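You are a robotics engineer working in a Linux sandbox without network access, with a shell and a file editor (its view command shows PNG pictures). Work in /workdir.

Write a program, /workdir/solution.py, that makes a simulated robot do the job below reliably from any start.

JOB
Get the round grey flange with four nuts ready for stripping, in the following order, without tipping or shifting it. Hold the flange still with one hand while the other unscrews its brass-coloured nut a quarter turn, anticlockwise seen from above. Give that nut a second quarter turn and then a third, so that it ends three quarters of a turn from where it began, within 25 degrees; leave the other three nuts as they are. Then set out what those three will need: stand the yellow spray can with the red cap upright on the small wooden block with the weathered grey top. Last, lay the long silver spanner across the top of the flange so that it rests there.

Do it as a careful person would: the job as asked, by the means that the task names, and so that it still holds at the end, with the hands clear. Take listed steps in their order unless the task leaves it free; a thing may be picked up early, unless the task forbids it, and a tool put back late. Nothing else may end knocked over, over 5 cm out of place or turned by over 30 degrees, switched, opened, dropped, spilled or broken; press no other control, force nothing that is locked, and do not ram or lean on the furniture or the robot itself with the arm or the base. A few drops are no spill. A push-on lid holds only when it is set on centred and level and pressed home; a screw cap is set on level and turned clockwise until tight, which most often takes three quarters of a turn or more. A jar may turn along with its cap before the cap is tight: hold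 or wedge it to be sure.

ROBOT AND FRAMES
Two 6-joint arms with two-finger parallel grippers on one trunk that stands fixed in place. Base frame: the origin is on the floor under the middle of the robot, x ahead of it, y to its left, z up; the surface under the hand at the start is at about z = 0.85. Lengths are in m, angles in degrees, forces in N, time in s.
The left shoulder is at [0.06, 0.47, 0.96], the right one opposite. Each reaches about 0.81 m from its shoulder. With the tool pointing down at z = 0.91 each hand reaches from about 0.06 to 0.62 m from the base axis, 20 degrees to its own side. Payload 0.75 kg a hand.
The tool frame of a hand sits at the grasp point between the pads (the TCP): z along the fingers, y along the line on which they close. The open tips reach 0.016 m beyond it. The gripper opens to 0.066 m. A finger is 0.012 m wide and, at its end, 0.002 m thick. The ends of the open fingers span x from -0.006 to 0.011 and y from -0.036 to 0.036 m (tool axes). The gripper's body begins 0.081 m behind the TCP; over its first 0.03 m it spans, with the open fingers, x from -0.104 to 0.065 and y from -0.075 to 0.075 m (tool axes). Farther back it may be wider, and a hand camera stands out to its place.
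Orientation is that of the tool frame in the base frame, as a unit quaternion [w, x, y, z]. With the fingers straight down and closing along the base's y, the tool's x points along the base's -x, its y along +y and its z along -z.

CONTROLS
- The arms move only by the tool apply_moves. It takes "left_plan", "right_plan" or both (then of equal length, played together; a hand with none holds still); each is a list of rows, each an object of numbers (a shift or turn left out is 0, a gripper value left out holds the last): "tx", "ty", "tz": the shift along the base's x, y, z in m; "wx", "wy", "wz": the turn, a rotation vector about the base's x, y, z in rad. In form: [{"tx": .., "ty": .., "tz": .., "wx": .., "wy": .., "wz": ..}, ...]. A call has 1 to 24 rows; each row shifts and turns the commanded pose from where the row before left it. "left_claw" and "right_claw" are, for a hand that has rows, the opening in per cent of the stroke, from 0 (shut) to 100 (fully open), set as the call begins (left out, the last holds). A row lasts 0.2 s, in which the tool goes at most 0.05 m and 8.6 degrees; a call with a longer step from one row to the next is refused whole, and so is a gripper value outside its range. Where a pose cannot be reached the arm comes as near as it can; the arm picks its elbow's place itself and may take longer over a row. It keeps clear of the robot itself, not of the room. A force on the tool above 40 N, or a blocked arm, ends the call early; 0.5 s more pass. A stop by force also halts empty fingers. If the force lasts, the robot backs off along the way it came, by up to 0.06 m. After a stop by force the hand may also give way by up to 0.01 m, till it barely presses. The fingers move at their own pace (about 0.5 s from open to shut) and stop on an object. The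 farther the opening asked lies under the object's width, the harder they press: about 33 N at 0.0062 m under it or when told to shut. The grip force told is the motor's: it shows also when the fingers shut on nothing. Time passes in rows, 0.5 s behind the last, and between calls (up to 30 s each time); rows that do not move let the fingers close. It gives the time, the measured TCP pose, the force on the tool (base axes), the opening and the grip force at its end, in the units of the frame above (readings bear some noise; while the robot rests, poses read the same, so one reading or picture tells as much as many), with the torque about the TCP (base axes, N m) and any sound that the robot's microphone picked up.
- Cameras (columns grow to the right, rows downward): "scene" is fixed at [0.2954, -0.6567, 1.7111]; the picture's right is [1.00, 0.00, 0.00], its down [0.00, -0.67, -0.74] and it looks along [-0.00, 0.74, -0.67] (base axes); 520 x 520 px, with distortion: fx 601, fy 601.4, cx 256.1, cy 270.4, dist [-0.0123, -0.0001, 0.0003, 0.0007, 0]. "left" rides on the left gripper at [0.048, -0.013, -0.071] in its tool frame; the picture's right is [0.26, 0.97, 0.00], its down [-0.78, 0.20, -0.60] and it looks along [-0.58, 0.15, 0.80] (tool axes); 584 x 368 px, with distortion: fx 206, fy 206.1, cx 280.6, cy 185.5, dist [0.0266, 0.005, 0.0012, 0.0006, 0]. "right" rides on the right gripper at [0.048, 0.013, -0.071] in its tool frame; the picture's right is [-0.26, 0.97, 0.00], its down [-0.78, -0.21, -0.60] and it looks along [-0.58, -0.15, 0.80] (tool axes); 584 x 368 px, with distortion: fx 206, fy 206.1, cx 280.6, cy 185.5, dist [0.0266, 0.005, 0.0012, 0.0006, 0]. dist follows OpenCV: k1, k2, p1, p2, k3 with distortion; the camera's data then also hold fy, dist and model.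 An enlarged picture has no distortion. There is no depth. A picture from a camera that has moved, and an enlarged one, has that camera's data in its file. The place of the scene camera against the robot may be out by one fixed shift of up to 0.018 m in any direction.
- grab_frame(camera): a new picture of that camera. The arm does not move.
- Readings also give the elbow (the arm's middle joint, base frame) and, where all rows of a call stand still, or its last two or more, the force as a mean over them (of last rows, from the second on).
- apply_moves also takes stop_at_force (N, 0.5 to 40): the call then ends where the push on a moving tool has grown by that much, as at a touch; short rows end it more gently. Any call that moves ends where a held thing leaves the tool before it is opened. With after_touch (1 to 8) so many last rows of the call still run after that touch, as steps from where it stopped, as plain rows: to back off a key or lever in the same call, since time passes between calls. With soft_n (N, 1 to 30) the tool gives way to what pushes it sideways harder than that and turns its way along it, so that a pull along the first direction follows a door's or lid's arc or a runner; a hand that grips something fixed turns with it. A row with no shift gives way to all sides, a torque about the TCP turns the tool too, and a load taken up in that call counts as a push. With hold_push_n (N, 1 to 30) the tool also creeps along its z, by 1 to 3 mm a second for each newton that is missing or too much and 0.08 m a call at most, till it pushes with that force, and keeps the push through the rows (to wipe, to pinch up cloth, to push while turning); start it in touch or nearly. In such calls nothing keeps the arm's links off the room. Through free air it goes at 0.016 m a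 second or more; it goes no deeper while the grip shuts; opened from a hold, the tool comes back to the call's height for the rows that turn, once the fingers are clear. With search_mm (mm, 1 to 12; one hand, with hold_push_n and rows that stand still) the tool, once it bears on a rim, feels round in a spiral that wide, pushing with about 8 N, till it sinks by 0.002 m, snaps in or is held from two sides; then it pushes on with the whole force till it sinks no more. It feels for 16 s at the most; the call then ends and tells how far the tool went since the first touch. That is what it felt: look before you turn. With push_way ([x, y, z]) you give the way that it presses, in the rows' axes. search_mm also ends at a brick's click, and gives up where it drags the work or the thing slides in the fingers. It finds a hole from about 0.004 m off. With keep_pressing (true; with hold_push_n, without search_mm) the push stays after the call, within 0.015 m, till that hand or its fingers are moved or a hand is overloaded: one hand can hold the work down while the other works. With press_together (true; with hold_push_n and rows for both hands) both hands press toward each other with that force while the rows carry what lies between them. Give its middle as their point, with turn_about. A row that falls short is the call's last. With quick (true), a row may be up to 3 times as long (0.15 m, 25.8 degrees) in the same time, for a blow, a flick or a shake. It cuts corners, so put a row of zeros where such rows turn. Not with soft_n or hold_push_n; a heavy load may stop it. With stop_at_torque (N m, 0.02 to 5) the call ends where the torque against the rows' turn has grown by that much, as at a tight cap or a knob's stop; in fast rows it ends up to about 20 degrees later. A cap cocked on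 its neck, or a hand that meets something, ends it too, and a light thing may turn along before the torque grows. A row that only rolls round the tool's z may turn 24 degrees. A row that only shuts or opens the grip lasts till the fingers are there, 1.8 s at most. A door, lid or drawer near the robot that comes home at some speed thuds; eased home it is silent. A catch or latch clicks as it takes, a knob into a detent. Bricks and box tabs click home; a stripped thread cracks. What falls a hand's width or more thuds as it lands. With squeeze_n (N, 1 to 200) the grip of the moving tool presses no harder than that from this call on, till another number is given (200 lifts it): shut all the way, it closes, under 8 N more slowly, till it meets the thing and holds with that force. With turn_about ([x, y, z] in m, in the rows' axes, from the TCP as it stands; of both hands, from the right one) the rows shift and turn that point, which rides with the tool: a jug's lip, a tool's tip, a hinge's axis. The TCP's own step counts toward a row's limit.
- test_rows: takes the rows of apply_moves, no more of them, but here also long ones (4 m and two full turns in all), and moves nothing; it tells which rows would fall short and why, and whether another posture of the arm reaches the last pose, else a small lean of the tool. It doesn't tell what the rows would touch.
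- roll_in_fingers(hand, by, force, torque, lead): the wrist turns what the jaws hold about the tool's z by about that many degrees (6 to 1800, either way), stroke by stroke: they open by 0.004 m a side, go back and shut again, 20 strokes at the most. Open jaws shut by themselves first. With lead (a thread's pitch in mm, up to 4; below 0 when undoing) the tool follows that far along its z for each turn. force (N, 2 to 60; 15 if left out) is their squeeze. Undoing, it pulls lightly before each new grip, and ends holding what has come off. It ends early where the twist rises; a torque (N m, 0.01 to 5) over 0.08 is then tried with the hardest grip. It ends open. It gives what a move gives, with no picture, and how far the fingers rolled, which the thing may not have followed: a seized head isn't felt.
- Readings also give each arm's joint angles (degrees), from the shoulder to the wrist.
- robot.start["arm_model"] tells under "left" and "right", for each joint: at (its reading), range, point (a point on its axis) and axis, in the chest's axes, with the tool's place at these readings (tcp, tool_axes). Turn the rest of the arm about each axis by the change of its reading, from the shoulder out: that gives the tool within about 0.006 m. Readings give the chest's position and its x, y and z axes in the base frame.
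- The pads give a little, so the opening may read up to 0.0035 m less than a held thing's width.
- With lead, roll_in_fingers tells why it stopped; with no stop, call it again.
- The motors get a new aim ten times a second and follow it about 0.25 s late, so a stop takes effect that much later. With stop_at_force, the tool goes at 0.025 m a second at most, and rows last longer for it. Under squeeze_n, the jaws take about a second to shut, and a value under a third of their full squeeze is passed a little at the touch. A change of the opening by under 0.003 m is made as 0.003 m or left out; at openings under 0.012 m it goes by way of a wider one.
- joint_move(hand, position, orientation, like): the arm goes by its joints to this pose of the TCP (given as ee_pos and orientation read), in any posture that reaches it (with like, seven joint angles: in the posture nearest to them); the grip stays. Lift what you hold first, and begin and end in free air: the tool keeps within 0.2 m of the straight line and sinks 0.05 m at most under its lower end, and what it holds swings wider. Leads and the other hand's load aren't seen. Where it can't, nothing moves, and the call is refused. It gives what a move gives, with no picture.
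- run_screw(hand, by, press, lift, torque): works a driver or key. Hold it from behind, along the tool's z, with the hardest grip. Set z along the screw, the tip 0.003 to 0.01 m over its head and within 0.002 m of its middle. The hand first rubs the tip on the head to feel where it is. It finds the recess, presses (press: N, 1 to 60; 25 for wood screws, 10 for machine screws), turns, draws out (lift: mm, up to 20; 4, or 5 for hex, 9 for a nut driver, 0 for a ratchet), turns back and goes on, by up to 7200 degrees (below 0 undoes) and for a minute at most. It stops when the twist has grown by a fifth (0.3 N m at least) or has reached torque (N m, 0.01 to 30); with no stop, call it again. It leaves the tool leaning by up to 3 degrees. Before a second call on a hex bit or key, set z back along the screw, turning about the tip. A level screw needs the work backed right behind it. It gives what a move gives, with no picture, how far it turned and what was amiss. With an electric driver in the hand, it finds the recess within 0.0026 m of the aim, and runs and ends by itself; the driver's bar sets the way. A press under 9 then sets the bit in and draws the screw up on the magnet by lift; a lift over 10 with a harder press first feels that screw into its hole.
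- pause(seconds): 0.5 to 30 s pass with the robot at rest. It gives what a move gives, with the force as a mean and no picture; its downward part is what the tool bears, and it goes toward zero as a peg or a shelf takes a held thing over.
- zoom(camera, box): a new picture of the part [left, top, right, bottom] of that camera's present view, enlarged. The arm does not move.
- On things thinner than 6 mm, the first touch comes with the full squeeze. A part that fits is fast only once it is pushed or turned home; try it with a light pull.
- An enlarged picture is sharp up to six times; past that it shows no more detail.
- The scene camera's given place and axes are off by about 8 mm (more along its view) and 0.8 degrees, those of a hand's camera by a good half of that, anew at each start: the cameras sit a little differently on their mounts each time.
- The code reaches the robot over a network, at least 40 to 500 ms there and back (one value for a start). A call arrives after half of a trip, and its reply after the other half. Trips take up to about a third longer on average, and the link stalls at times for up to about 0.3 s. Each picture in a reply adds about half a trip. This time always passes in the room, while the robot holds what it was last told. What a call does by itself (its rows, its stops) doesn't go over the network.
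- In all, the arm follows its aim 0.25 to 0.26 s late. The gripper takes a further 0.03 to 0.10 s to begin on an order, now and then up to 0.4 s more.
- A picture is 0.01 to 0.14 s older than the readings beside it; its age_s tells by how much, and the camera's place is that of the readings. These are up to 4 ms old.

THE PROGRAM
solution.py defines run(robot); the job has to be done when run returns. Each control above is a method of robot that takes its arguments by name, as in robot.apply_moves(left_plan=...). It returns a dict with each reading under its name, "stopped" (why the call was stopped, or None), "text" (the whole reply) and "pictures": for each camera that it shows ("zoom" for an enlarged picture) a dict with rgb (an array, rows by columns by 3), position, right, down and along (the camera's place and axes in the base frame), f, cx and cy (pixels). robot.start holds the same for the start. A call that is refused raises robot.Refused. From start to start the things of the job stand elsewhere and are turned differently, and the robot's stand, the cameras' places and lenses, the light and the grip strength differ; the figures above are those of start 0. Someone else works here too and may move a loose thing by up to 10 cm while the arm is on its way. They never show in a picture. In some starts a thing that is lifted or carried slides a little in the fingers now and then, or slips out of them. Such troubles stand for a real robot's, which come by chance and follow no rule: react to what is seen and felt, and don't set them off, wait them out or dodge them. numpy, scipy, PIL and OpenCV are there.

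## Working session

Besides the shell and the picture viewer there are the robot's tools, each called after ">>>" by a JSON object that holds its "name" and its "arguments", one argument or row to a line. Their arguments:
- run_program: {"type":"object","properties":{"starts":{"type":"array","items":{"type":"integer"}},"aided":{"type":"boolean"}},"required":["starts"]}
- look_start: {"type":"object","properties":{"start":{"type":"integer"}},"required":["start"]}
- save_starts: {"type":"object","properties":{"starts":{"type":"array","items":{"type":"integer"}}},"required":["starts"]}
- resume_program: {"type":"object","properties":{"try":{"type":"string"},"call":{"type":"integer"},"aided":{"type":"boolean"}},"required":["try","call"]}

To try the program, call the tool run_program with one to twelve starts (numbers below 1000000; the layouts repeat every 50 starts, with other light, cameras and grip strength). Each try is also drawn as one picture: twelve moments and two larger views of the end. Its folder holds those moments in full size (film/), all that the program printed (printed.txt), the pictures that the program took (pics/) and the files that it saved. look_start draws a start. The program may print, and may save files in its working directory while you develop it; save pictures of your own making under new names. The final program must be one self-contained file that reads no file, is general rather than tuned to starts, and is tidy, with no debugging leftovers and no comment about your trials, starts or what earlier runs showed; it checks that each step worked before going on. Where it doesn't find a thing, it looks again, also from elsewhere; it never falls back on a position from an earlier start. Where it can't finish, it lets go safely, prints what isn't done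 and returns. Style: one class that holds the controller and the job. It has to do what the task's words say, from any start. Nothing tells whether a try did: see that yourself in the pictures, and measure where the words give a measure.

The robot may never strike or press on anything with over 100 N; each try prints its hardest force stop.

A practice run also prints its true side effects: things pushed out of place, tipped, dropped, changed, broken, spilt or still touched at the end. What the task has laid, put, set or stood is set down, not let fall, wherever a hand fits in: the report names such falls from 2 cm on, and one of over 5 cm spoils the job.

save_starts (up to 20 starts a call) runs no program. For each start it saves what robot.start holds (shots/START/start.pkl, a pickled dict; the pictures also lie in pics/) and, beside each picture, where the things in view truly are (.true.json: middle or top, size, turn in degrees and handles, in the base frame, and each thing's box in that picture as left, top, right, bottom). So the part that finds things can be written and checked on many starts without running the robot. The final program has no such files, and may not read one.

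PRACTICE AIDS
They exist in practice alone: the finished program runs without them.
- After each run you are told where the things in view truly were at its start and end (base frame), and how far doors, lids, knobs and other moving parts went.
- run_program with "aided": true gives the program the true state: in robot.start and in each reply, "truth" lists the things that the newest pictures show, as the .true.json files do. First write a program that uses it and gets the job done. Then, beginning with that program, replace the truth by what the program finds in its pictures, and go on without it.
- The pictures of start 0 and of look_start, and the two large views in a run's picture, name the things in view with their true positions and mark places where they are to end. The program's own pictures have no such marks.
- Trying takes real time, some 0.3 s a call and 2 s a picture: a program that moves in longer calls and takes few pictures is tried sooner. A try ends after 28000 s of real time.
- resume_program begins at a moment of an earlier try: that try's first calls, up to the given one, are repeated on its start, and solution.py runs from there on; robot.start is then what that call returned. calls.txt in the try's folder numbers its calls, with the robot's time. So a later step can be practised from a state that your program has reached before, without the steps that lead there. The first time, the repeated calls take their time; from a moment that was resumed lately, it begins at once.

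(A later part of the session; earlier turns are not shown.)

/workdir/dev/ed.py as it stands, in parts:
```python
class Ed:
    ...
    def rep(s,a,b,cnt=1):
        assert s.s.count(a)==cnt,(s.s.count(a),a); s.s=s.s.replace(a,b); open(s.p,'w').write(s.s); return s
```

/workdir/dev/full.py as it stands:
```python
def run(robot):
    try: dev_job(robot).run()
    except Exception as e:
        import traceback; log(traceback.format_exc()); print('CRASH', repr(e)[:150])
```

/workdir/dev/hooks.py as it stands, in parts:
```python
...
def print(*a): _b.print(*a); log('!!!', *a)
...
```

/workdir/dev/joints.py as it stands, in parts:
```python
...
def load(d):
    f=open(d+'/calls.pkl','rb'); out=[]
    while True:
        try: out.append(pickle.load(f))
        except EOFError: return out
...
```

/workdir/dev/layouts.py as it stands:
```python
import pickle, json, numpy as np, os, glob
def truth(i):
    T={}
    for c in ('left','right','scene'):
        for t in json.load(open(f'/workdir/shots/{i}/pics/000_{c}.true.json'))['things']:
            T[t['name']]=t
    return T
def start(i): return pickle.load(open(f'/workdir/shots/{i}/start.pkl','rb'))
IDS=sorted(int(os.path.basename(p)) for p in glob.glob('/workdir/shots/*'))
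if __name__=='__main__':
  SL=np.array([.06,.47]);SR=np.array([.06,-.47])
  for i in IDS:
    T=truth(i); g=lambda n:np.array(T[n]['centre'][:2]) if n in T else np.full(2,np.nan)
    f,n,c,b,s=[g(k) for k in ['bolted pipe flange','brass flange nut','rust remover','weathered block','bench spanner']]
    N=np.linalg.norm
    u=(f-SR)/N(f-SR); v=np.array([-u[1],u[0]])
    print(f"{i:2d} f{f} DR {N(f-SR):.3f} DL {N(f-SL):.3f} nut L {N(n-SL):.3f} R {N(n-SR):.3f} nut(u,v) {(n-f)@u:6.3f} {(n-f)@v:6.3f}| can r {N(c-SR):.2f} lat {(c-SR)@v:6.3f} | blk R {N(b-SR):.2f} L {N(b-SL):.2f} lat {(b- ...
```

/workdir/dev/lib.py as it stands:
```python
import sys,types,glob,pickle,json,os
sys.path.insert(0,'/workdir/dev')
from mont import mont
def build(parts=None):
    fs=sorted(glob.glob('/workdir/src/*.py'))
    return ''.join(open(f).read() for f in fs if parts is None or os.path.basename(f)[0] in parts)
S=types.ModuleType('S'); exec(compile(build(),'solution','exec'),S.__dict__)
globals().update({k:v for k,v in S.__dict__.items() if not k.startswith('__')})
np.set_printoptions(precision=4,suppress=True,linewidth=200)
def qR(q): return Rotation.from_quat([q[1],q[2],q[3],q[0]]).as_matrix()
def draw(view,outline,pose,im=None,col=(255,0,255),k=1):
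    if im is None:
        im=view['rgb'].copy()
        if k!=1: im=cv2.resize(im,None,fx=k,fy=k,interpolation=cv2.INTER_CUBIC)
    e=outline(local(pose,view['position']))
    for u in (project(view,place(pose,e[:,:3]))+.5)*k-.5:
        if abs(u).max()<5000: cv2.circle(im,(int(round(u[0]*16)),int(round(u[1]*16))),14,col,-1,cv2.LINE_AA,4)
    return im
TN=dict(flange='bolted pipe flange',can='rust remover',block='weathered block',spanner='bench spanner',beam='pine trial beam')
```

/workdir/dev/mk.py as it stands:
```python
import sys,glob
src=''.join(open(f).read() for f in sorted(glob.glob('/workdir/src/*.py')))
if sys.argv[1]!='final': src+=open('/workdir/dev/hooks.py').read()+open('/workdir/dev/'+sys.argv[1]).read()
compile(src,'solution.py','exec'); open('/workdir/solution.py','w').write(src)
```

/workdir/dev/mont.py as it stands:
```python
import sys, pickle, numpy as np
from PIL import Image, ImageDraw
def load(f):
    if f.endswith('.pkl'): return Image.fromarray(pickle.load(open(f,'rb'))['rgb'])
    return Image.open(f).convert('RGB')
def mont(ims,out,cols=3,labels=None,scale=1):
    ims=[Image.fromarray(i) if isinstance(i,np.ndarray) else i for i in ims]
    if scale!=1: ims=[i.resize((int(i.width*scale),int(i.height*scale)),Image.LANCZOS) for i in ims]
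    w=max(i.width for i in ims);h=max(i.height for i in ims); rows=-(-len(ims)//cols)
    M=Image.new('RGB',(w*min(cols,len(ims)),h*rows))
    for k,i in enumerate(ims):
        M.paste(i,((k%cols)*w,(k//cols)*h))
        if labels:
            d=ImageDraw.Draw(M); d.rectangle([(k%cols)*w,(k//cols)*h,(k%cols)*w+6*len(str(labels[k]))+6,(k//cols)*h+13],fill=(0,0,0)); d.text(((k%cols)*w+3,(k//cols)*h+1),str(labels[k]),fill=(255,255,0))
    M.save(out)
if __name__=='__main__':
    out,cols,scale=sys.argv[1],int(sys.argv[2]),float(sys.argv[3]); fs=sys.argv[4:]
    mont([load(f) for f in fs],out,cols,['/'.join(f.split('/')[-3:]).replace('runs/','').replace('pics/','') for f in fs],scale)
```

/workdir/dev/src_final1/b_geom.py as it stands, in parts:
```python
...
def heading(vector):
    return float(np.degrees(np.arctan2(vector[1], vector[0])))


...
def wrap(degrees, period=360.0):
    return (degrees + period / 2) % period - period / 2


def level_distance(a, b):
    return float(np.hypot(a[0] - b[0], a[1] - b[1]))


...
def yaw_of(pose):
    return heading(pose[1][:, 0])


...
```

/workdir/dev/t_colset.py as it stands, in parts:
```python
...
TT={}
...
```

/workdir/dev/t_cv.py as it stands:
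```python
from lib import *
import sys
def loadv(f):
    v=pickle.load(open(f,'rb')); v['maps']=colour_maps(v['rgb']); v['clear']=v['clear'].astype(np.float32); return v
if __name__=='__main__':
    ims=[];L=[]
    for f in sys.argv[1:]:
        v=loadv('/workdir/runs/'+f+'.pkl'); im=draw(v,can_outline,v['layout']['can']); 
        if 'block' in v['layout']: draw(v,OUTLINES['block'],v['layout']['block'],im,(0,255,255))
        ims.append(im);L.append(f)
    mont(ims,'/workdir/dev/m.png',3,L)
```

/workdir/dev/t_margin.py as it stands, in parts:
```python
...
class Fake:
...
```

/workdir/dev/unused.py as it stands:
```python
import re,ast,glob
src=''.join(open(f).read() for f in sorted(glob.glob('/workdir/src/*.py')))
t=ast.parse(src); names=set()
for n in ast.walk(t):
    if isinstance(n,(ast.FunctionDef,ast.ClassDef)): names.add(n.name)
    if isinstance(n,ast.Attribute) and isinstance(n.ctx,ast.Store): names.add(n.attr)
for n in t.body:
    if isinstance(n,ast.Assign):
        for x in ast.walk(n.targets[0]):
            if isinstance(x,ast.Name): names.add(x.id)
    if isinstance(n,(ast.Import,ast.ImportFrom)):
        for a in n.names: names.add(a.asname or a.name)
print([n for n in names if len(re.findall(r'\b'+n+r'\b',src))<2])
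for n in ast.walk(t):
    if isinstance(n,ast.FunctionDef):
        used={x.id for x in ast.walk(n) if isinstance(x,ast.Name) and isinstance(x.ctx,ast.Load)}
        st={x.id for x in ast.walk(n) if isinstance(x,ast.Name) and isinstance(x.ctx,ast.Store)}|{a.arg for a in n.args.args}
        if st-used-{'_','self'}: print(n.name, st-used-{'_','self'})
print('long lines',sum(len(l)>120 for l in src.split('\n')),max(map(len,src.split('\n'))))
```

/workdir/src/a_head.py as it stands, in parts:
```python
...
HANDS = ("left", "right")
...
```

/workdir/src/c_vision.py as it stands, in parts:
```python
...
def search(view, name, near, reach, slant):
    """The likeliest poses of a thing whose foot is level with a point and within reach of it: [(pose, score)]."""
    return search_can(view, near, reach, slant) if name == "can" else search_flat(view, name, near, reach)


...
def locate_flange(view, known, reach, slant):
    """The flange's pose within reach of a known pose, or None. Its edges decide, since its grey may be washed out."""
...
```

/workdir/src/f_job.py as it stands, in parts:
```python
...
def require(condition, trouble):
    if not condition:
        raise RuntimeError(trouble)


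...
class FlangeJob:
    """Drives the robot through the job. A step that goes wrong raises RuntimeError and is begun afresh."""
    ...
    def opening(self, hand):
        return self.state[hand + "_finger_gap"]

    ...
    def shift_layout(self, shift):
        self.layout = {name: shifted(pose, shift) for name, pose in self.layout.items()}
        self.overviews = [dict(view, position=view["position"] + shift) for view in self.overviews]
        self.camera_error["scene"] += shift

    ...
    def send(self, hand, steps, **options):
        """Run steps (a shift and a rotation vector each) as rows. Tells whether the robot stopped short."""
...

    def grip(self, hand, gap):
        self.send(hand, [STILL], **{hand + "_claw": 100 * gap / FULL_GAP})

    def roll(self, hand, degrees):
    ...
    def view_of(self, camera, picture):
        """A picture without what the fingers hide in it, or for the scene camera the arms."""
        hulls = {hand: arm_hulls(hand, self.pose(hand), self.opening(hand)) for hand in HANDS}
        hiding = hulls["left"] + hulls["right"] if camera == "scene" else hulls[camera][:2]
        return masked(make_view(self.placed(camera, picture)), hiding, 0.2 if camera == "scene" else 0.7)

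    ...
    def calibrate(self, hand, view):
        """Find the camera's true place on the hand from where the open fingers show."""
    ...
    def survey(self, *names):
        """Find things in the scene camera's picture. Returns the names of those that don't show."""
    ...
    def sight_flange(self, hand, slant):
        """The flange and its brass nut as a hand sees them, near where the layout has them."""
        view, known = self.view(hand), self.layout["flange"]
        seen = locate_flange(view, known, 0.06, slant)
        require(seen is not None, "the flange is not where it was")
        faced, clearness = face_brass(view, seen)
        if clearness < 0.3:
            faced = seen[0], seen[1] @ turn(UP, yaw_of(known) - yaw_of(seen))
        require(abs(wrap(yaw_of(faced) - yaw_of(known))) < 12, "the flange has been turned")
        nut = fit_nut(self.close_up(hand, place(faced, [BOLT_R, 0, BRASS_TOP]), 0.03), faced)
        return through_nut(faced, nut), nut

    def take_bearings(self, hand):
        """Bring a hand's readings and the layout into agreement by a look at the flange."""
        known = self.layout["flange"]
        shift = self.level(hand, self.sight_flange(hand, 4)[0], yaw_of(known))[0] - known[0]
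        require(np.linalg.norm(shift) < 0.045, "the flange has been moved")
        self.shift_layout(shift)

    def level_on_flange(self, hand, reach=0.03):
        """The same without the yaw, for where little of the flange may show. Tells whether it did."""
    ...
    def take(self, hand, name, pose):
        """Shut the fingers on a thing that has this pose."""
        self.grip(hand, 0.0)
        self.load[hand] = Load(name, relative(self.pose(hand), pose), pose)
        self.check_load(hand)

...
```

View /workdir/pics/t47.png

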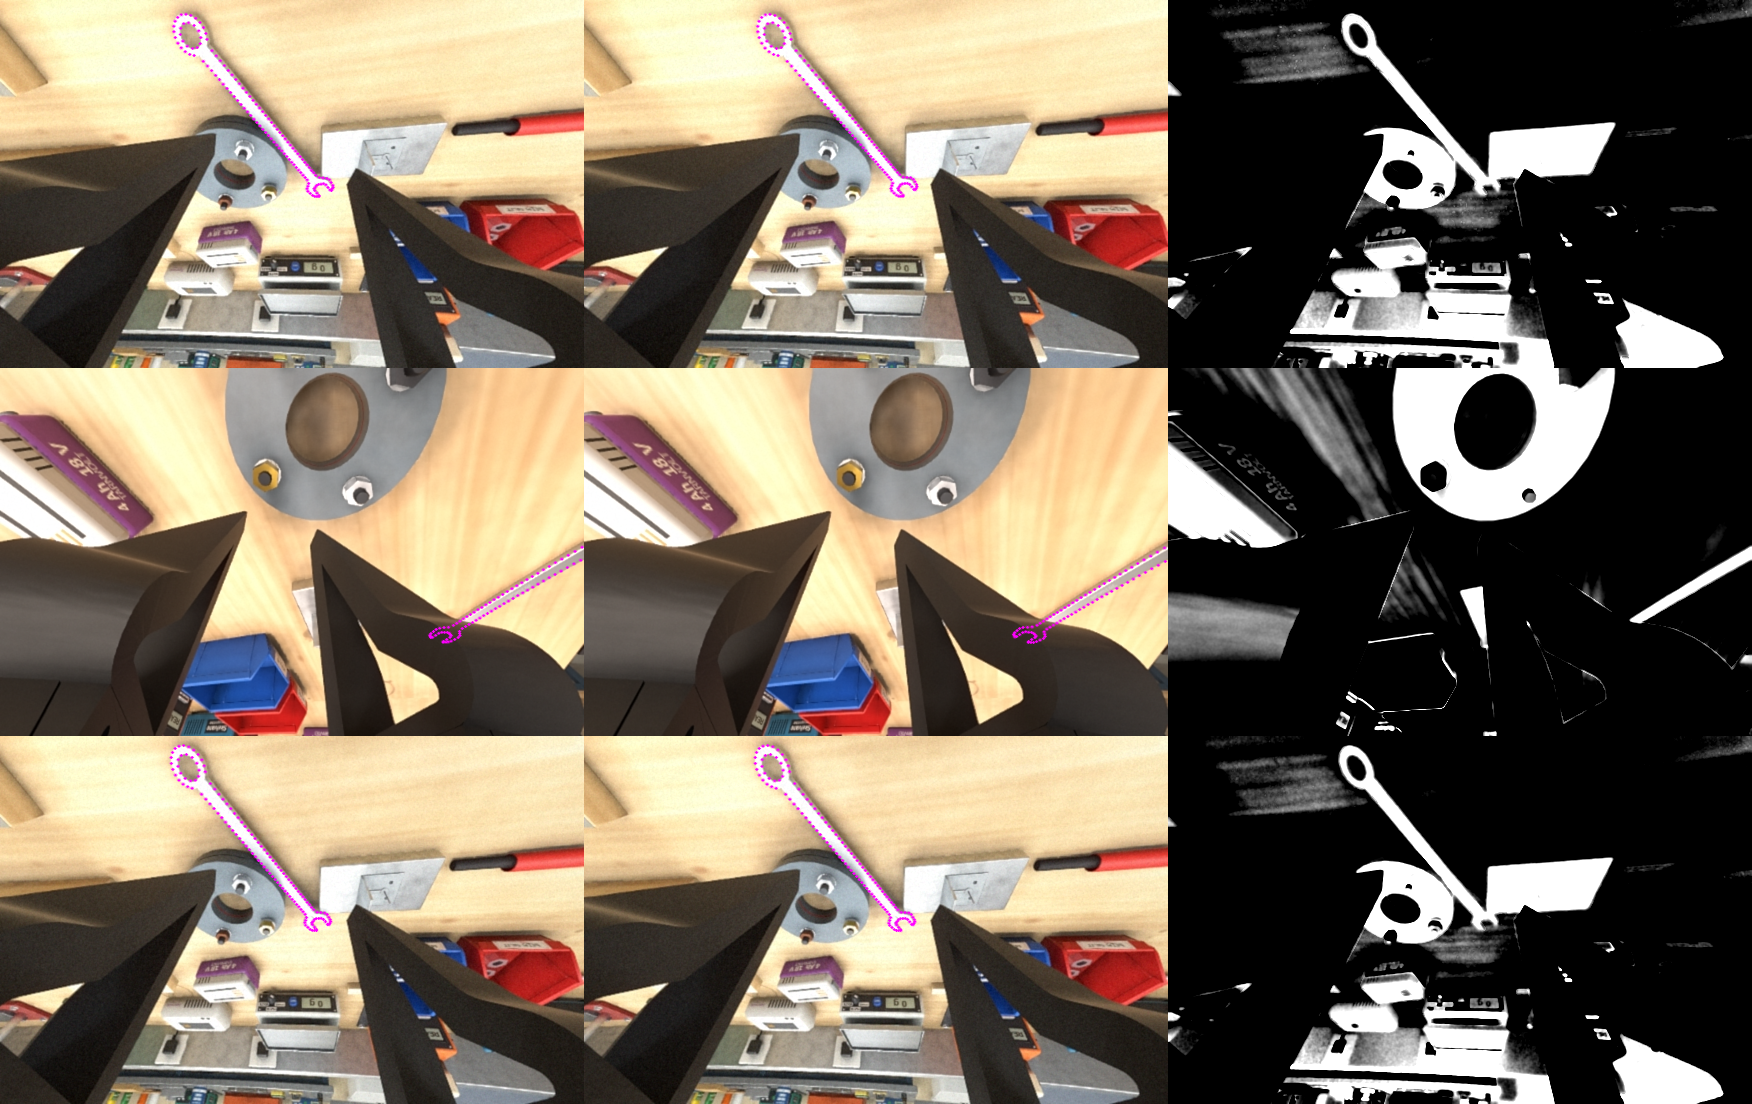

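```bash
cd /workdir; sed -i "s/v\['maps'\]=colour_maps(v\['rgb'\]); v\['clear'\]=v\['clear'\].astype(np.float32); return v/return dict(make_view(v),clear=v['clear'].astype(np.float32))/" dev/t_cv.py; awk 'length>120' src/*.py; python3 dev/unused.py; python3 dev/mk.py full.py
```

```text
['__init__']
spanner_outline {'eye'}
cost {'angle'}
long lines 0 120
```

>>> {"name": "run_program", "arguments": {
  "starts": [43,136,407,313,425],
  "aided": true
}}

```text
start 43: the program ran to its end; ended at 454 s after 223 calls; force stops 0; side effects: none; picture: runs/043_start43/film.png
truly, at the start (base frame, m): bolted pipe flange middle [0.503, 0.19, 0.867], turned 7.0 degrees; brass flange nut middle [0.46, 0.223, 0.896], turned to 1080.0 degrees (shut 0.0, open 1440.0); rust remover middle [0.28, -0.21, 0.967], turned 9.0 degrees; weathered block middle [0.392, -0.024, 0.87], turned 130.0 degrees; bench spanner middle [0.33, 0.419, 0.853], turned 30.0 degrees; nut collar middle [0.46, 0.223, 0.89], slid to 0.0053 (shut -0.001, open 0.009); zinc flange nut middle [0.47, 0.147, 0.891], turned to -0.0 degrees (shut 0.0, open 1440.0); impact wrench socket middle [0.568, -0.622, 1.087], turned to 0.0 degrees (shut 0.0, open 360.0); rusty flange nut middle [0.536, 0.233, 0.891], turned to -0.0 degrees (shut 0.0, open 1440.0); nut collar middle [0.536, 0.233, 0.885], slid to -0.0 (shut -0.001, open 0.009); black flange nut middle [0.546, 0.157, 0.891], turned to -0.0 degrees (shut 0.0, open 1440.0); first brass screw middle [0.54, -0.35, 0.931], slid to 0.0 (shut 0.0, open 0.029); nut collar middle [0.546, 0.157, 0.885], slid to -0.0 (shut -0.001, open 0.009); bracket with rivet middle [0.53, 0.39, 0.885], turned 90.0 degrees; trigger middle [0.641,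 -0.516, 1.029], slid to -0.0 (shut 0.0, open 0.008); second brass screw middle [0.54, -0.27, 0.931], slid to 0.0 (shut 0.0, open 0.029)
truly, at the end (base frame, m): bolted pipe flange middle [0.502, 0.19, 0.867], turned 8.0 degrees; brass flange nut middle [0.459, 0.222, 0.898], turned to 1347.5 degrees (shut 0.0, open 1440.0); rust remover middle [0.396, -0.03, 1.008], turned 14.0 degrees; weathered block middle [0.392, -0.024, 0.87], turned 130.0 degrees; bench spanner middle [0.525, 0.188, 0.887], turned -6.0 degrees; impact wrench socket middle [0.568, -0.622, 1.087], turned to 0.0 degrees (shut 0.0, open 360.0); impact driver chuck middle [0.606, -0.732, 1.087], turned to 0.0 degrees (shut 0.0, open 360.0); nut collar middle [0.459, 0.222, 0.892], slid to 0.0066 (shut -0.001, open 0.009); trigger middle [0.641, -0.624, 1.029], slid to -0.0 (shut 0.0, open 0.008); bracket with rivet middle [0.53, 0.39, 0.885], turned 90.0 degrees; rusty flange nut middle [0.534, 0.233, 0.891], turned to -0.0 degrees (shut 0.0, open 1440.0); impact wrench middle [0.666, -0.625, 1.019], turned 178.0 degrees; first brass screw middle [0.54, -0.35, 0.931], slid to 0.0 (shut 0.0, open 0.029); nut collar middle [0.534, 0.233, 0.885], slid to -0.0 (shut -0.001, open 0.009); cordless drill chuck middle [0.586, -0.838, 1.087], turned to 0.0 degrees (shut 0.0, open 360.0); cordless riveter middle [0.65, -0.515, 1.012], turned -179.0 degrees
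truly, parts that move: brass flange nut turns from 0 (shut) to 1440 (open) degrees: 1080 at the start, 1079.9 to 1347.5 on the way, 1347.5 at the end; nut collar slides from -1 (shut) to 9 (open) mm: 5.3 at the start, -0 to 6.6 on the way, -0 at the end; zinc flange nut turns from 0 (shut) to 1440 (open) degrees: -0 at the start, -0 to -0 on the way, -0 at the end; impact wrench socket turns from 0 (shut) to 360 (open) degrees: 0 at the start, 0 to 0 on the way, 0 at the end; rusty flange nut turns from 0 (shut) to 1440 (open) degrees: -0 at the start, -0 to -0 on the way, -0 at the end; black flange nut turns from 0 (shut) to 1440 (open) degrees: -0 at the start, -0 to -0 on the way, -0 at the end; first brass screw slides from 0 (shut) to 29 (open) mm: 0 at the start, 0 to 0 on the way, 0 at the end; trigger slides from 0 (shut) to 8 (open) mm: -0 at the start, -0 to -0 on the way, -0 at the end
Done: the nut is turned by 268 degrees, the can and the spanner are set out.

start 136: the program ran to its end; ended at 302 s after 182 calls; force stops 0; side effects: none; picture: runs/043_start136/film.png
truly, at the start (base frame, m): bolted pipe flange middle [0.478, 0.161, 0.867], turned 88.0 degrees; brass flange nut middle [0.439, 0.124, 0.896], turned to 1080.0 degrees (shut 0.0, open 1440.0); rust remover middle [0.39, -0.238, 0.967], turned 82.0 degrees; weathered block middle [0.322, -0.041, 0.87], turned -76.0 degrees; bench spanner middle [0.361, 0.446, 0.853], turned 45.0 degrees; rusty flange nut middle [0.441, 0.2, 0.891], turned to -0.0 degrees (shut 0.0, open 1440.0); impact wrench socket middle [0.568, -0.572, 1.087], turned to 0.0 degrees (shut 0.0, open 360.0); nut collar middle [0.441, 0.2, 0.885], slid to -0.0 (shut -0.001, open 0.009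); nut collar middle [0.439, 0.124, 0.89], slid to 0.0053 (shut -0.001, open 0.009); black flange nut middle [0.517, 0.198, 0.891], turned to -0.0 degrees (shut 0.0, open 1440.0); zinc flange nut middle [0.515, 0.122, 0.891], turned to -0.0 degrees (shut 0.0, open 1440.0); trigger middle [0.641, -0.466, 1.029], slid to -0.0 (shut 0.0, open 0.008); outer nail middle [0.54, 0.02, 0.93], slid to 0.0 (shut 0.0, open 0.03); first brass screw middle [0.54, -0.3, 0.931], slid to 0.0 (shut 0.0, open 0.029); impact driver chuck middle [0.606, -0.682, 1.087], turned to 0.0 degrees (shut 0.0, open 360.0); trigger middle [0.641, -0.574, 1.029], slid to -0.0 (shut 0.0, open 0.008)
truly, at the end (base frame, m): bolted pipe flange middle [0.478, 0.161, 0.867], turned 88.0 degrees; brass flange nut middle [0.438, 0.124, 0.898], turned to 1351.7 degrees (shut 0.0, open 1440.0); rust remover middle [0.329, -0.043, 1.008], turned 103.0 degrees; weathered block middle [0.322, -0.041, 0.87], turned -76.0 degrees; bench spanner middle [0.481, 0.162, 0.887], turned -1.0 degrees; impact wrench socket middle [0.568, -0.572, 1.087], turned to 0.0 degrees (shut 0.0, open 360.0); impact driver chuck middle [0.606, -0.682, 1.087], turned to 0.0 degrees (shut 0.0, open 360.0); rusty flange nut middle [0.441, 0.2, 0.891], turned to -0.0 degrees (shut 0.0, open 1440.0); nut collar middle [0.441, 0.2, 0.885], slid to -0.0 (shut -0.001, open 0.009); trigger middle [0.641, -0.574, 1.029], slid to -0.0 (shut 0.0, open 0.008); cordless drill chuck middle [0.586, -0.788, 1.087], turned to 0.0 degrees (shut 0.0, open 360.0); trigger middle [0.641, -0.466, 1.029], slid to -0.0 (shut 0.0, open 0.008); bracket with rivet middle [0.53, 0.44, 0.885], turned 90.0 degrees; trigger middle [0.641, -0.684, 1.029],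 slid to -0.0 (shut 0.0, open 0.008); impact wrench middle [0.666, -0.575, 1.019], turned 178.0 degrees; black flange nut middle [0.517, 0.198, 0.891], turned to -0.0 degrees (shut 0.0, open 1440.0)
truly, parts that move: brass flange nut turns from 0 (shut) to 1440 (open) degrees: 1080 at the start, 1080 to 1351.7 on the way, 1351.7 at the end; rusty flange nut turns from 0 (shut) to 1440 (open) degrees: -0 at the start, -0 to -0 on the way, -0 at the end; impact wrench socket turns from 0 (shut) to 360 (open) degrees: 0 at the start, 0 to 0 on the way, 0 at the end; nut collar slides from -1 (shut) to 9 (open) mm: -0 at the start, -0 to 6.6 on the way, -0 at the end; black flange nut turns from 0 (shut) to 1440 (open) degrees: -0 at the start, -0 to -0 on the way, -0 at the end; zinc flange nut turns from 0 (shut) to 1440 (open) degrees: -0 at the start, -0 to -0 on the way, -0 at the end; trigger slides from 0 (shut) to 8 (open) mm: -0 at the start, -0 to -0 on the way, -0 at the end; outer nail slides from 0 (shut) to 30 (open) mm: 0 at the start, 0 to 0 on the way, 0 at the end
Done: the nut is turned by 269 degrees, the can and the spanner are set out.

start 407: the program ran to its end; ended at 404 s after 205 calls; force stops 0; side effects: none; picture: runs/043_start407/film.png
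truly, at the start (base frame, m): bolted pipe flange middle [0.553, 0.119, 0.867], turned 90.0 degrees; brass flange nut middle [0.515, 0.081, 0.896], turned to 1080.0 degrees (shut 0.0, open 1440.0); rust remover middle [0.42, -0.241, 0.967], turned -78.0 degrees; weathered block middle [0.396, -0.09, 0.87], turned -46.0 degrees; bench spanner middle [0.318, 0.364, 0.853], turned -7.0 degrees; inner nail middle [0.54, -0.1, 0.93], slid to 0.0 (shut 0.0, open 0.03); rusty flange nut middle [0.515, 0.157, 0.891], turned to -0.0 degrees (shut 0.0, open 1440.0); outer nail middle [0.54, -0.03, 0.93], slid to 0.0 (shut 0.0, open 0.03); nut collar middle [0.515, 0.157, 0.885], slid to -0.0 (shut -0.001, open 0.009); nut collar middle [0.515, 0.081, 0.89], slid to 0.0053 (shut -0.001, open 0.009); black screw middle [0.54, -0.19, 0.902], slid to 0.029 (shut 0.0, open 0.029); pine trial beam middle [0.54, -0.19, 0.885], turned 90.0 degrees; second brass screw middle [0.54, -0.27, 0.931], slid to 0.0 (shut 0.0, open 0.029); black flange nut middle [0.591, 0.157, 0.891], turned to -0.0 degrees (shut 0.0, open 1440.0); nut collar middle [0.591, 0.157, 0.885], slid to -0.0 (shut -0.001, open 0.009); zinc flange nut middle [0.591, 0.081, 0.891], turned to -0.0 degrees (shut 0.0, open 1440.0)
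truly, at the end (base frame, m): bolted pipe flange middle [0.554, 0.119, 0.867], turned 90.0 degrees; brass flange nut middle [0.516, 0.081, 0.898], turned to 1347.3 degrees (shut 0.0, open 1440.0); rust remover middle [0.4, -0.085, 1.008], turned -60.0 degrees; weathered block middle [0.396, -0.09, 0.87], turned -46.0 degrees; bench spanner middle [0.541, 0.119, 0.887], turned 0.0 degrees; impact wrench socket middle [0.568, -0.622, 1.087], turned to 0.0 degrees (shut 0.0, open 360.0); impact driver chuck middle [0.606, -0.732, 1.087], turned to 0.0 degrees (shut 0.0, open 360.0); trigger middle [0.641, -0.624, 1.029], slid to -0.0 (shut 0.0, open 0.008); bracket with rivet middle [0.53, 0.39, 0.885], turned 90.0 degrees; impact wrench middle [0.666, -0.625, 1.019], turned 178.0 degrees; first brass screw middle [0.54, -0.35, 0.931], slid to 0.0 (shut 0.0, open 0.029); cordless drill chuck middle [0.586, -0.838, 1.087], turned to 0.0 degrees (shut 0.0, open 360.0); trigger middle [0.641, -0.734, 1.029], slid to -0.0 (shut 0.0, open 0.008); direction switch middle [0.662, -0.741, 1.051], slid to 0.006 (shut -0.006, open 0.006); rusty flange nut middle [0.516, 0.158, 0.891], turned to -0.0 degrees (shut 0.0, open 1440.0); nut collar middle [0.516, 0.158, 0.885], slid to -0.0 (shut -0.001, open 0.009)
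truly, parts that move: brass flange nut turns from 0 (shut) to 1440 (open) degrees: 1080 at the start, 1078.7 to 1347.4 on the way, 1347.3 at the end; inner nail slides from 0 (shut) to 30 (open) mm: 0 at the start, 0 to 0 on the way, 0 at the end; rusty flange nut turns from 0 (shut) to 1440 (open) degrees: -0 at the start, -0 to -0 on the way, -0 at the end; outer nail slides from 0 (shut) to 30 (open) mm: 0 at the start, 0 to 0 on the way, 0 at the end; nut collar slides from -1 (shut) to 9 (open) mm: -0 at the start, -0 to 6.5 on the way, -0 at the end; black screw slides from 0 (shut) to 29 (open) mm: 29 at the start, 29 to 29 on the way, 29 at the end; second brass screw slides from 0 (shut) to 29 (open) mm: 0 at the start, 0 to 0 on the way, 0 at the end; black flange nut turns from 0 (shut) to 1440 (open) degrees: -0 at the start, -0 to -0 on the way, -0 at the end
Done: the nut is turned by 269 degrees, the can and the spanner are set out.

start 313: the program ran to its end; ended at 493 s after 270 calls; force stops 1, the hardest at 43 N; side effects: none; picture: runs/043_start313/film.png
truly, at the start (base frame, m): bolted pipe flange middle [0.535, 0.148, 0.867], turned -34.0 degrees; brass flange nut middle [0.525, 0.201, 0.896], turned to 1080.0 degrees (shut 0.0, open 1440.0); rust remover middle [0.377, -0.356, 0.967], turned 19.0 degrees; weathered block middle [0.297, -0.027, 0.87], turned -46.0 degrees; bench spanner middle [0.256, 0.319, 0.853], turned 110.0 degrees; zinc flange nut middle [0.482, 0.138, 0.891], turned to -0.0 degrees (shut 0.0, open 1440.0); nut collar middle [0.482, 0.138, 0.885], slid to -0.0 (shut -0.001, open 0.009); inner nail middle [0.54, -0.1, 0.93], slid to 0.0 (shut 0.0, open 0.03); outer nail middle [0.54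, -0.03, 0.93], slid to 0.0 (shut 0.0, open 0.03); black flange nut middle [0.545, 0.095, 0.891], turned to -0.0 degrees (shut 0.0, open 1440.0); nut collar middle [0.545, 0.095, 0.885], slid to -0.0 (shut -0.001, open 0.009); black screw middle [0.54, -0.19, 0.902], slid to 0.029 (shut 0.0, open 0.029); pine trial beam middle [0.54, -0.19, 0.885], turned 90.0 degrees; rusty flange nut middle [0.588, 0.158, 0.891], turned to -0.0 degrees (shut 0.0, open 1440.0); second brass screw middle [0.54, -0.27, 0.931], slid to 0.0 (shut 0.0, open 0.029); bracket with rivet middle [0.53, 0.39, 0.885], turned 90.0 degrees
truly, at the end (base frame, m): bolted pipe flange middle [0.534, 0.149, 0.867], turned -33.0 degrees; brass flange nut middle [0.523, 0.202, 0.898], turned to 1344.9 degrees (shut 0.0, open 1440.0); rust remover middle [0.295, -0.023, 1.008], turned 63.0 degrees; weathered block middle [0.297, -0.027, 0.87], turned -46.0 degrees; bench spanner middle [0.54, 0.146, 0.887], turned 159.0 degrees; impact wrench socket middle [0.568, -0.622, 1.087], turned to 0.0 degrees (shut 0.0, open 360.0); impact driver chuck middle [0.606, -0.732, 1.087], turned to 0.0 degrees (shut 0.0, open 360.0); trigger middle [0.641, -0.624, 1.029], slid to -0.0 (shut 0.0, open 0.008); bracket with rivet middle [0.53, 0.39, 0.885], turned 90.0 degrees; impact wrench middle [0.666, -0.625, 1.019], turned 178.0 degrees; first brass screw middle [0.54, -0.35, 0.931], slid to 0.0 (shut 0.0, open 0.029); nut collar middle [0.523, 0.202, 0.892], slid to 0.0065 (shut -0.001, open 0.009); cordless drill chuck middle [0.586, -0.838, 1.087], turned to 0.0 degrees (shut 0.0, open 360.0); cordless riveter middle [0.65, -0.515, 1.012], turned -179.0 degrees; trigger middle [0.641, -0.734, 1.029], slid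 to -0.0 (shut 0.0, open 0.008); zinc flange nut middle [0.481, 0.138, 0.891], turned to -0.0 degrees (shut 0.0, open 1440.0)
truly, parts that move: brass flange nut turns from 0 (shut) to 1440 (open) degrees: 1080 at the start, 1080 to 1344.9 on the way, 1344.9 at the end; zinc flange nut turns from 0 (shut) to 1440 (open) degrees: -0 at the start, -0 to -0 on the way, -0 at the end; nut collar slides from -1 (shut) to 9 (open) mm: -0 at the start, -0 to 6.5 on the way, 6.5 at the end; inner nail slides from 0 (shut) to 30 (open) mm: 0 at the start, 0 to 0 on the way, 0 at the end; outer nail slides from 0 (shut) to 30 (open) mm: 0 at the start, 0 to 0 on the way, 0 at the end; black flange nut turns from 0 (shut) to 1440 (open) degrees: -0 at the start, -0 to -0 on the way, -0 at the end; black screw slides from 0 (shut) to 29 (open) mm: 29 at the start, 29 to 29 on the way, 29 at the end; rusty flange nut turns from 0 (shut) to 1440 (open) degrees: -0 at the start, -0 to -0 on the way, -0 at the end
Trouble: the spanner is not between the fingers.
Done: the nut is turned by 268 degrees, the can and the spanner are set out.

start 425: the program ran to its end; ended at 391 s after 230 calls; force stops 0; side effects: none; picture: runs/043_start425/film.png
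truly, at the start (base frame, m): bolted pipe flange middle [0.496, 0.142, 0.867], turned -164.0 degrees; brass flange nut middle [0.543, 0.116, 0.896], turned to 1080.0 degrees (shut 0.0, open 1440.0); rust remover middle [0.439, -0.124, 0.967], turned -28.0 degrees; weathered block middle [0.258, -0.067, 0.87], turned -150.0 degrees; bench spanner middle [0.315, 0.176, 0.853], turned -84.0 degrees; black flange nut middle [0.449, 0.168, 0.891], turned to -0.0 degrees (shut 0.0, open 1440.0); nut collar middle [0.449, 0.168, 0.885], slid to -0.0 (shut -0.001, open 0.009); inner nail middle [0.54, -0.1, 0.93], slid to 0.0 (shut 0.0, open 0.03); outer nail middle [0.54, -0.03, 0.93], slid to 0.0 (shut 0.0, open 0.03); rusty flange nut middle [0.47, 0.095, 0.891], turned to -0.0 degrees (shut 0.0, open 1440.0); nut collar middle [0.47, 0.095, 0.885], slid to -0.0 (shut -0.001, open 0.009); black screw middle [0.54, -0.19, 0.902], slid to 0.029 (shut 0.0, open 0.029); zinc flange nut middle [0.522, 0.189, 0.891], turned to -0.0 degrees (shut 0.0, open 1440.0); nut collar middle [0.522, 0.189, 0.885], slid to -0.0 (shut -0.001, open 0.009); pine trial beam middle [0.54, -0.19, 0.885], turned 90.0 degrees; second brass screw middle [0.54, -0.27, 0.931], slid to 0.0 (shut 0.0, open 0.029)
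truly, at the end (base frame, m): bolted pipe flange middle [0.496, 0.142, 0.867], turned -164.0 degrees; brass flange nut middle [0.543, 0.116, 0.898], turned to 1348.3 degrees (shut 0.0, open 1440.0); rust remover middle [0.253, -0.064, 1.008], turned -8.0 degrees; weathered block middle [0.258, -0.067, 0.87], turned -150.0 degrees; bench spanner middle [0.508, 0.147, 0.887], turned 18.0 degrees; impact wrench socket middle [0.568, -0.622, 1.087], turned to 0.0 degrees (shut 0.0, open 360.0); impact driver chuck middle [0.606, -0.732, 1.087], turned to 0.0 degrees (shut 0.0, open 360.0); trigger middle [0.641, -0.516, 1.029], slid to -0.0 (shut 0.0, open 0.008); trigger middle [0.641, -0.624, 1.029], slid to -0.0 (shut 0.0, open 0.008); black flange nut middle [0.449, 0.168, 0.891], turned to -0.0 degrees (shut 0.0, open 1440.0); nut collar middle [0.449, 0.168, 0.885], slid to -0.0 (shut -0.001, open 0.009); bracket with rivet middle [0.53, 0.39, 0.885], turned 90.0 degrees; impact wrench middle [0.666, -0.625, 1.019], turned 178.0 degrees; cordless drill chuck middle [0.586, -0.838, 1.087], turned to 0.0 degrees (shut 0.0, open 360.0); first brass screw middle [0.54, -0.35, 0.931], slid to 0.0 (shut 0.0, open 0.029); zinc flange nut middle [0.522, 0.189, 0.891], turned to -0.0 degrees (shut 0.0, open 1440.0)
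truly, parts that move: brass flange nut turns from 0 (shut) to 1440 (open) degrees: 1080 at the start, 1078.9 to 1348.3 on the way, 1348.3 at the end; black flange nut turns from 0 (shut) to 1440 (open) degrees: -0 at the start, -0 to -0 on the way, -0 at the end; nut collar slides from -1 (shut) to 9 (open) mm: -0 at the start, -0 to 6.6 on the way, -0 at the end; inner nail slides from 0 (shut) to 30 (open) mm: 0 at the start, 0 to 0 on the way, 0 at the end; outer nail slides from 0 (shut) to 30 (open) mm: 0 at the start, 0 to 0 on the way, 0 at the end; rusty flange nut turns from 0 (shut) to 1440 (open) degrees: -0 at the start, -0 to -0 on the way, -0 at the end; black screw slides from 0 (shut) to 29 (open) mm: 29 at the start, 29 to 29 on the way, 29 at the end; zinc flange nut turns from 0 (shut) to 1440 (open) degrees: -0 at the start, -0 to -0 on the way, -0 at the end
Done: the nut is turned by 270 degrees, the can and the spanner are set out.
```

```bash
cd /workdir; f=runs/043_start313/log.txt; n=$(grep -n '!!! Trouble' $f | head -1 | cut -d: -f1); sed -n "$((n-34)),$((n+3))p" $f | cut -c1-210; grep -n -i "stop\|thud" $f | cut -c1-250
```

```text
#183 t317 L16 [458.8 202.7 1124.7] cmd [155.2 -178.8 -54.2] 14d err [-4.2 2.3 -2.2] rot 0.8 F [-17 12 -13] gap 65.9 0N o [1177.7] 3 
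  v184_left
  > level (left) -> ([538.1 152.2 850.0] yaw 101.6 tilt 0.0)
     skew [0.6 -2.8 -2.7] rise [6.4]
  > level_on_flange (left, 0.06) -> True
  v185_left
#186 t319 L1 left_claw=100.0 [458.9 202.5 1125.0] cmd [0.0 0.0 0.0] 0d err [0.1 -0.2 0.3] rot 0.8 F [-16 11 -12] gap 65.9 0N o [1177.8] 2 
#187 t323 L14 [222.2 347.9 1047.4] cmd [-239.2 147.1 -81.4] 4d err [2.5 -1.7 3.8] rot 0.9 F [10 -4 4] gap 65.9 0N o [1177.9] 2 
  v188_left
  > best_fit (spanner, 2) -> ([259.1 322.1 851.9] yaw 110.1 tilt 0.2)
  > spanner_on_flange () -> False
  > plan_spanner () -> (([-2.8 0.0 17.3] yaw -0.0 tilt 162.0), ([-4.4 -6.7 34.0] yaw 57.0 tilt 0.0))
  > hemmed_in () -> False
== pick_spanner
#189 t329 L13 [256.6 321.2 964.9] cmd [37.9 -28.5 -86.5] 34d err [-3.5 1.8 4.0] rot 0.8 F [-1 -1 6] gap 65.9 0N o [1178.3] 2 
#190 t330 L3 [260.2 320.1 952.8] cmd [3.5 -1.8 -12.6] 0d err [0.1 0.7 0.5] rot 0.7 F [0 0 7] gap 65.9 0N o [1178.3] 1 
  > settle (left, 0.004, 0.01, 3) -> True
  v191_left
#192 t333 L5 [259.5 313.4 915.8] cmd [-1.8 -6.6 -37.2] 1d err [1.1 -0.1 0.2] rot 0.8 F [2 1 7] gap 65.9 0N o [1178.4] 1 
#193 t334 L3 [257.9 313.6 902.0] cmd [-1.1 0.1 -13.2] 0d err [-0.5 0.1 -0.6] rot 0.8 F [1 2 7] gap 65.9 0N o [1178.4] 1 
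  > settle (left, 0.004, 0.01, 3) -> True
  v194_left
#195 t336 L1 left_claw=60.6 [257.8 313.6 901.3] cmd [0.0 0.0 0.0] 0d err [-0.1 0.0 -0.7] rot 0.8 F [-1 2 4] gap 40.0 0N o [1178.5] 0 
#196 t337 L3 [259.9 311.7 883.6] cmd [2.1 -1.7 -18.9] 0d err [0.0 -0.2 1.2] rot 0.7 F [2 0 7] gap 40.0 0N o [1178.5] 1 
#197 t338 L2 [260.1 311.5 875.8] cmd [-0.0 0.2 -7.4] 0d err [0.2 -0.4 -0.4] rot 0.7 F [2 1 7] gap 40.0 0N o [1178.6] 1 
  > settle (left, 0.003, 0.007, 5) -> True
#198 t342 L14 hold_push_n=3 [260.1 311.4 866.1] cmd [0.0 0.0 0.0] 0d err [0.0 -0.1 -9.7] rot 0.8 F [1 2 16] gap 40.0 1N o [1178.7] 1 
#199 t346 L14 hold_push_n=3 [260.3 311.5 866.1] cmd [0.0 0.0 0.0] 0d err [0.2 0.1 0.0] rot 1.0 F [-0 4 21] gap 40.3 1N o [1178.8] 2 
#200 t347 L1 left_claw=0.0 [259.4 311.3 866.1] cmd [0.0 0.0 0.0] 0d err [-0.9 -0.2 0.0] rot 0.9 F [0 -0 -3] gap 26.6 0N o [1178.7] 3 stopped in row 1 (left hand): the force on the tool passed its limit at 43 N 
    stopped in row 1 (left hand): the force on the tool passed its limit at 43 N (the readings are from after the stop); the commanded pose is now the measured one
== let_go
#201 t348 L1 left_claw=48.5 [258.9 311.1 866.2] cmd [0.0 0.0 0.0] 0d err [-0.5 -0.2 0.1] rot 0.2 F [-4 1 -1] gap 32.3 0N o [1178.7] 2 
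#202 t349 L3 [255.7 312.5 878.6] cmd [0.0 0.0 18.0] 0d err [-3.2 1.4 -5.6] rot 1.1 F [0 -1 -10] gap 32.3 0N o [1178.6] 2 
#203 t352 L8 [252.0 336.5 951.2] cmd [-5.5 26.2 72.8] 0d err [1.8 -2.2 -0.2] rot 1.1 F [1 -2 -9] gap 32.3 0N o [1178.5] 1 
!!! Trouble: the spanner is not between the fingers.
== withdraw
#204 t353 L3 [253.5 337.1 970.0] cmd [0.0 0.0 18.0] 1d err [1.5 0.6 0.8] rot 1.1 F [2 -3 -6] gap 32.3 0N o [1178.4] 2 
#205 t355 L7 [246.3 358.7 1026.8] cmd [-7.9 23.4 57.3] 0d err [0.7 -1.8 -0.5] rot 1.2 F [1 -3 -7] gap 32.3 0N o [1178.5] -3 
410:#200 t347 L1 left_claw=0.0 [259.4 311.3 866.1] cmd [0.0 0.0 0.0] 0d err [-0.9 -0.2 0.0] rot 0.9 F [0 -0 -3] gap 26.6 0N o [1178.7] 3 stopped in row 1 (left hand): the force on the tool passed its limit at 43 N (the readings are from after the sto
411:    stopped in row 1 (left hand): the force on the tool passed its limit at 43 N (the readings are from after the stop); the commanded pose is now the measured one
```

```bash
cd /workdir; python3 - <<'E'
import glob,re
rows=[]
for f in sorted(glob.glob('runs/0[2-4]*/log.txt')):
    L=open(f).read().split('\n')
    for k,l in enumerate(L):
        if 'left_claw=0.0' in l and 'hold_push_n=3' in L[k-1]:
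            F0=re.search(r'F \[(.*?)\]',L[k-1]).group(1); F1=re.search(r'F \[(.*?)\]',l).group(1); gap=re.search(r'gap (\S+)',l).group(1)
            rows.append((f[5:-8],F0,F1,gap,'stopped' in l))
print(len(rows),sum(r[4] for r in rows))
import numpy as np
print(np.percentile([float(r[1].split()[2]) for r in rows],[0,10,50,90,100]),np.percentile([float(r[2].split()[2]) for r in rows],[0,10,50,90,100]))
for r in rows:
    if r[4] or float(r[2].split()[2])>28: print(r)
E
cd dev; python3 - <<'E'
from ed import Ed
e=Ed('src/f_job.py')
e.rep('''    def grip(self, hand, gap):
        self.send(hand''','''    def grip(self, hand, gap):
        """Set the fingers' opening. Tells whether a stop halted them."""
        return self.send(hand''')
e.rep('''        self.grip(hand, 0.0)
        self.load[hand] = Load''','''        if self.grip(hand, 0.0):  # the stop has eased the push that jammed the fingers on the bench
            self.grip(hand, 0.0)
        self.load[hand] = Load''')
E
```

```text
107 3
[ 1.  6.  9. 14. 21.] [-3.   1.6  6.  13.  17. ]
('027_start52', '5 -1 9', '-2 3 0', '15.5', True)
('034_start135', '-7 -7 13', '8 -3 2', '20.8', True)
('043_start313', '-0 4 21', '0 -0 -3', '26.6', True)
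```

```bash
cd /workdir/dev; cat > t_brass.py <<'E'
from lib import *
from layouts import IDS
from t_margin import Fake
from t_colset import TT
import importlib
exec(compile(build(),'solution','exec'),S.__dict__)
fb=S.face_brass; CL=[]
def face(v,f): r=fb(v,f); CL.append(r[1]); return r
S.face_brass=face
def one(i):
    CL.clear(); job=S.FlangeJob(Fake(i)); cal=[job.calibrate(h,job.view_of(h,job.robot.start['pictures'][h])) for h in HANDS]
    job.survey('flange'); T=TT[i%50]; c=np.array(T[TN['flange']]['centre']); n=np.array(T['brass flange nut']['centre'])
    f=job.layout['flange']
    return i,all(cal),max(np.linalg.norm(job.camera_error[h]) for h in HANDS),wrap(yaw_of(f)-heading(n-c)),CL[0],level_distance(f[0],c)
if __name__=='__main__':
    from multiprocessing import Pool
    R=list(Pool(2).imap(one,IDS)); A=np.array(R,float)
    print('uncalibrated',[r[0] for r in R if not r[1]]); print(np.percentile(np.abs(A[:,2:]),[0,5,50,95,100],axis=0).T.round(3))
    for r in R:
        if abs(r[3])>5 or r[4]<.3 or r[5]>.035: print(np.round(r,3))
E
time OMP_NUM_THREADS=1 timeout 570 python3 t_brass.py
```

```text
uncalibrated []
[[0.003 0.004 0.008 0.013 0.016]
 [0.    0.08  0.721 2.432 6.533]
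 [1.268 2.303 2.763 3.24  3.468]
 [0.    0.004 0.014 0.029 0.037]]
[212.      1.      0.009  -5.583   2.761   0.009]
[220.      1.      0.006   1.714   2.613   0.037]
[339.      1.      0.01   -6.07    2.51    0.023]
[423.      1.      0.008  -6.533   2.651   0.029]
real	0m52.248s
user	1m37.048s
sys	0m4.340s
```

```bash
cd /workdir; python3 - <<'E'
import glob,pickle,re,numpy as np
S=[]
for f in sorted(glob.glob('runs/0[2-4]*/log.txt')):
    t=open(f).read(); m=re.findall(r'> level \((left|right), [-\d.]+\) -> \(\[(\S+) (\S+)',t)[:2]
    v=sorted(glob.glob(f[:-7]+'v*_left.pkl'))
    if len(m)<2 or len(v)<2 or m[1][0]!='right': continue
    k=pickle.load(open(v[1],'rb'))['layout'].get('flange')
    if k is None: continue
    a,b=np.array(m[0][1:],float),np.array(m[1][1:],float); S.append((np.linalg.norm(a-1000*k[0][:2]),np.linalg.norm(a-b)))
S=np.array(S); print(len(S)); print(np.percentile(S,[50,90,97,100],axis=0).T.round())
E
cd dev; python3 - <<'E'
from ed import Ed
e=Ed('src/f_job.py')
e.rep('''        require(np.linalg.norm(shift) < 0.045, "the flange has been moved")
        self.shift_layout(shift)
''','''        self.shift_layout(shift)
        require(np.linalg.norm(shift) < 0.055, "the cameras disagree on where the flange is")
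''')
e.rep("seen = locate_flange(view, known, 0.06, slant)","seen = locate_flange(view, known, 0.09, slant)")
E
grep -n "require(" ../src/f_job.py | cut -c1-150
```

```text
50
[[11. 24. 28. 29.]
 [ 7. 12. 15. 22.]]
16:def require(condition, trouble):
154:            require(stops < 3, f"the {hand} arm was stopped on its way")
261:        require(set(missing) <= {"beam"}, f"cannot find the {' or the '.join(missing)}")
276:        require(seen is not None, "the flange is not where it was")
280:        require(abs(wrap(yaw_of(faced) - yaw_of(known))) < 12, "the flange has been turned")
289:        require(np.linalg.norm(shift) < 0.055, "the cameras disagree on where the flange is")
326:        require(self.level_on_flange("right"), "the flange is not under the right hand")
345:        require(on_top and level_distance(self.pose("right")[0], pose[0]) < 0.015, "the right hand missed the flange")
356:        require(support > 0.55, "the brass nut does not show clearly")
442:                require(slipped < 0.008, "the right hand has lost its hold")
444:            require(abs(self.turned - goal) < 12 or goal < min(self.turned, 270), "the nut does not follow the fingers")
448:        require(abs(self.turned - 270) < 15, "the nut is not at three quarters of a turn")
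500:        require(self.sight("right", "can"), "the can is not where it was")
512:        require(seen is not None, "the can is not before the fingers")
516:        require(there, "the right hand does not get round the can's cap")
522:        require(reach_slack("right", pose) > 0.01, "the can's place is out of reach")
552:        require(can is not None, "the carried can does not show")
555:        require(block is not None, "the block does not show")
595:        require(self.can_is_set(), "the can is not on the block")
607:            require(shows(), "the spanner is not where it was")
618:            require(support > 0.66, "the spanner is not under the fingers")
627:            require(self.pose("left")[0][2] - target(0)[0][2] < 0.022, "the fingers do not get down beside the spanner")
674:        require(self.level_on_flange("left"), "the flange is not under the spanner")
683:        require(self.spanner_on_flange(), "the spanner is not across the flange")
```

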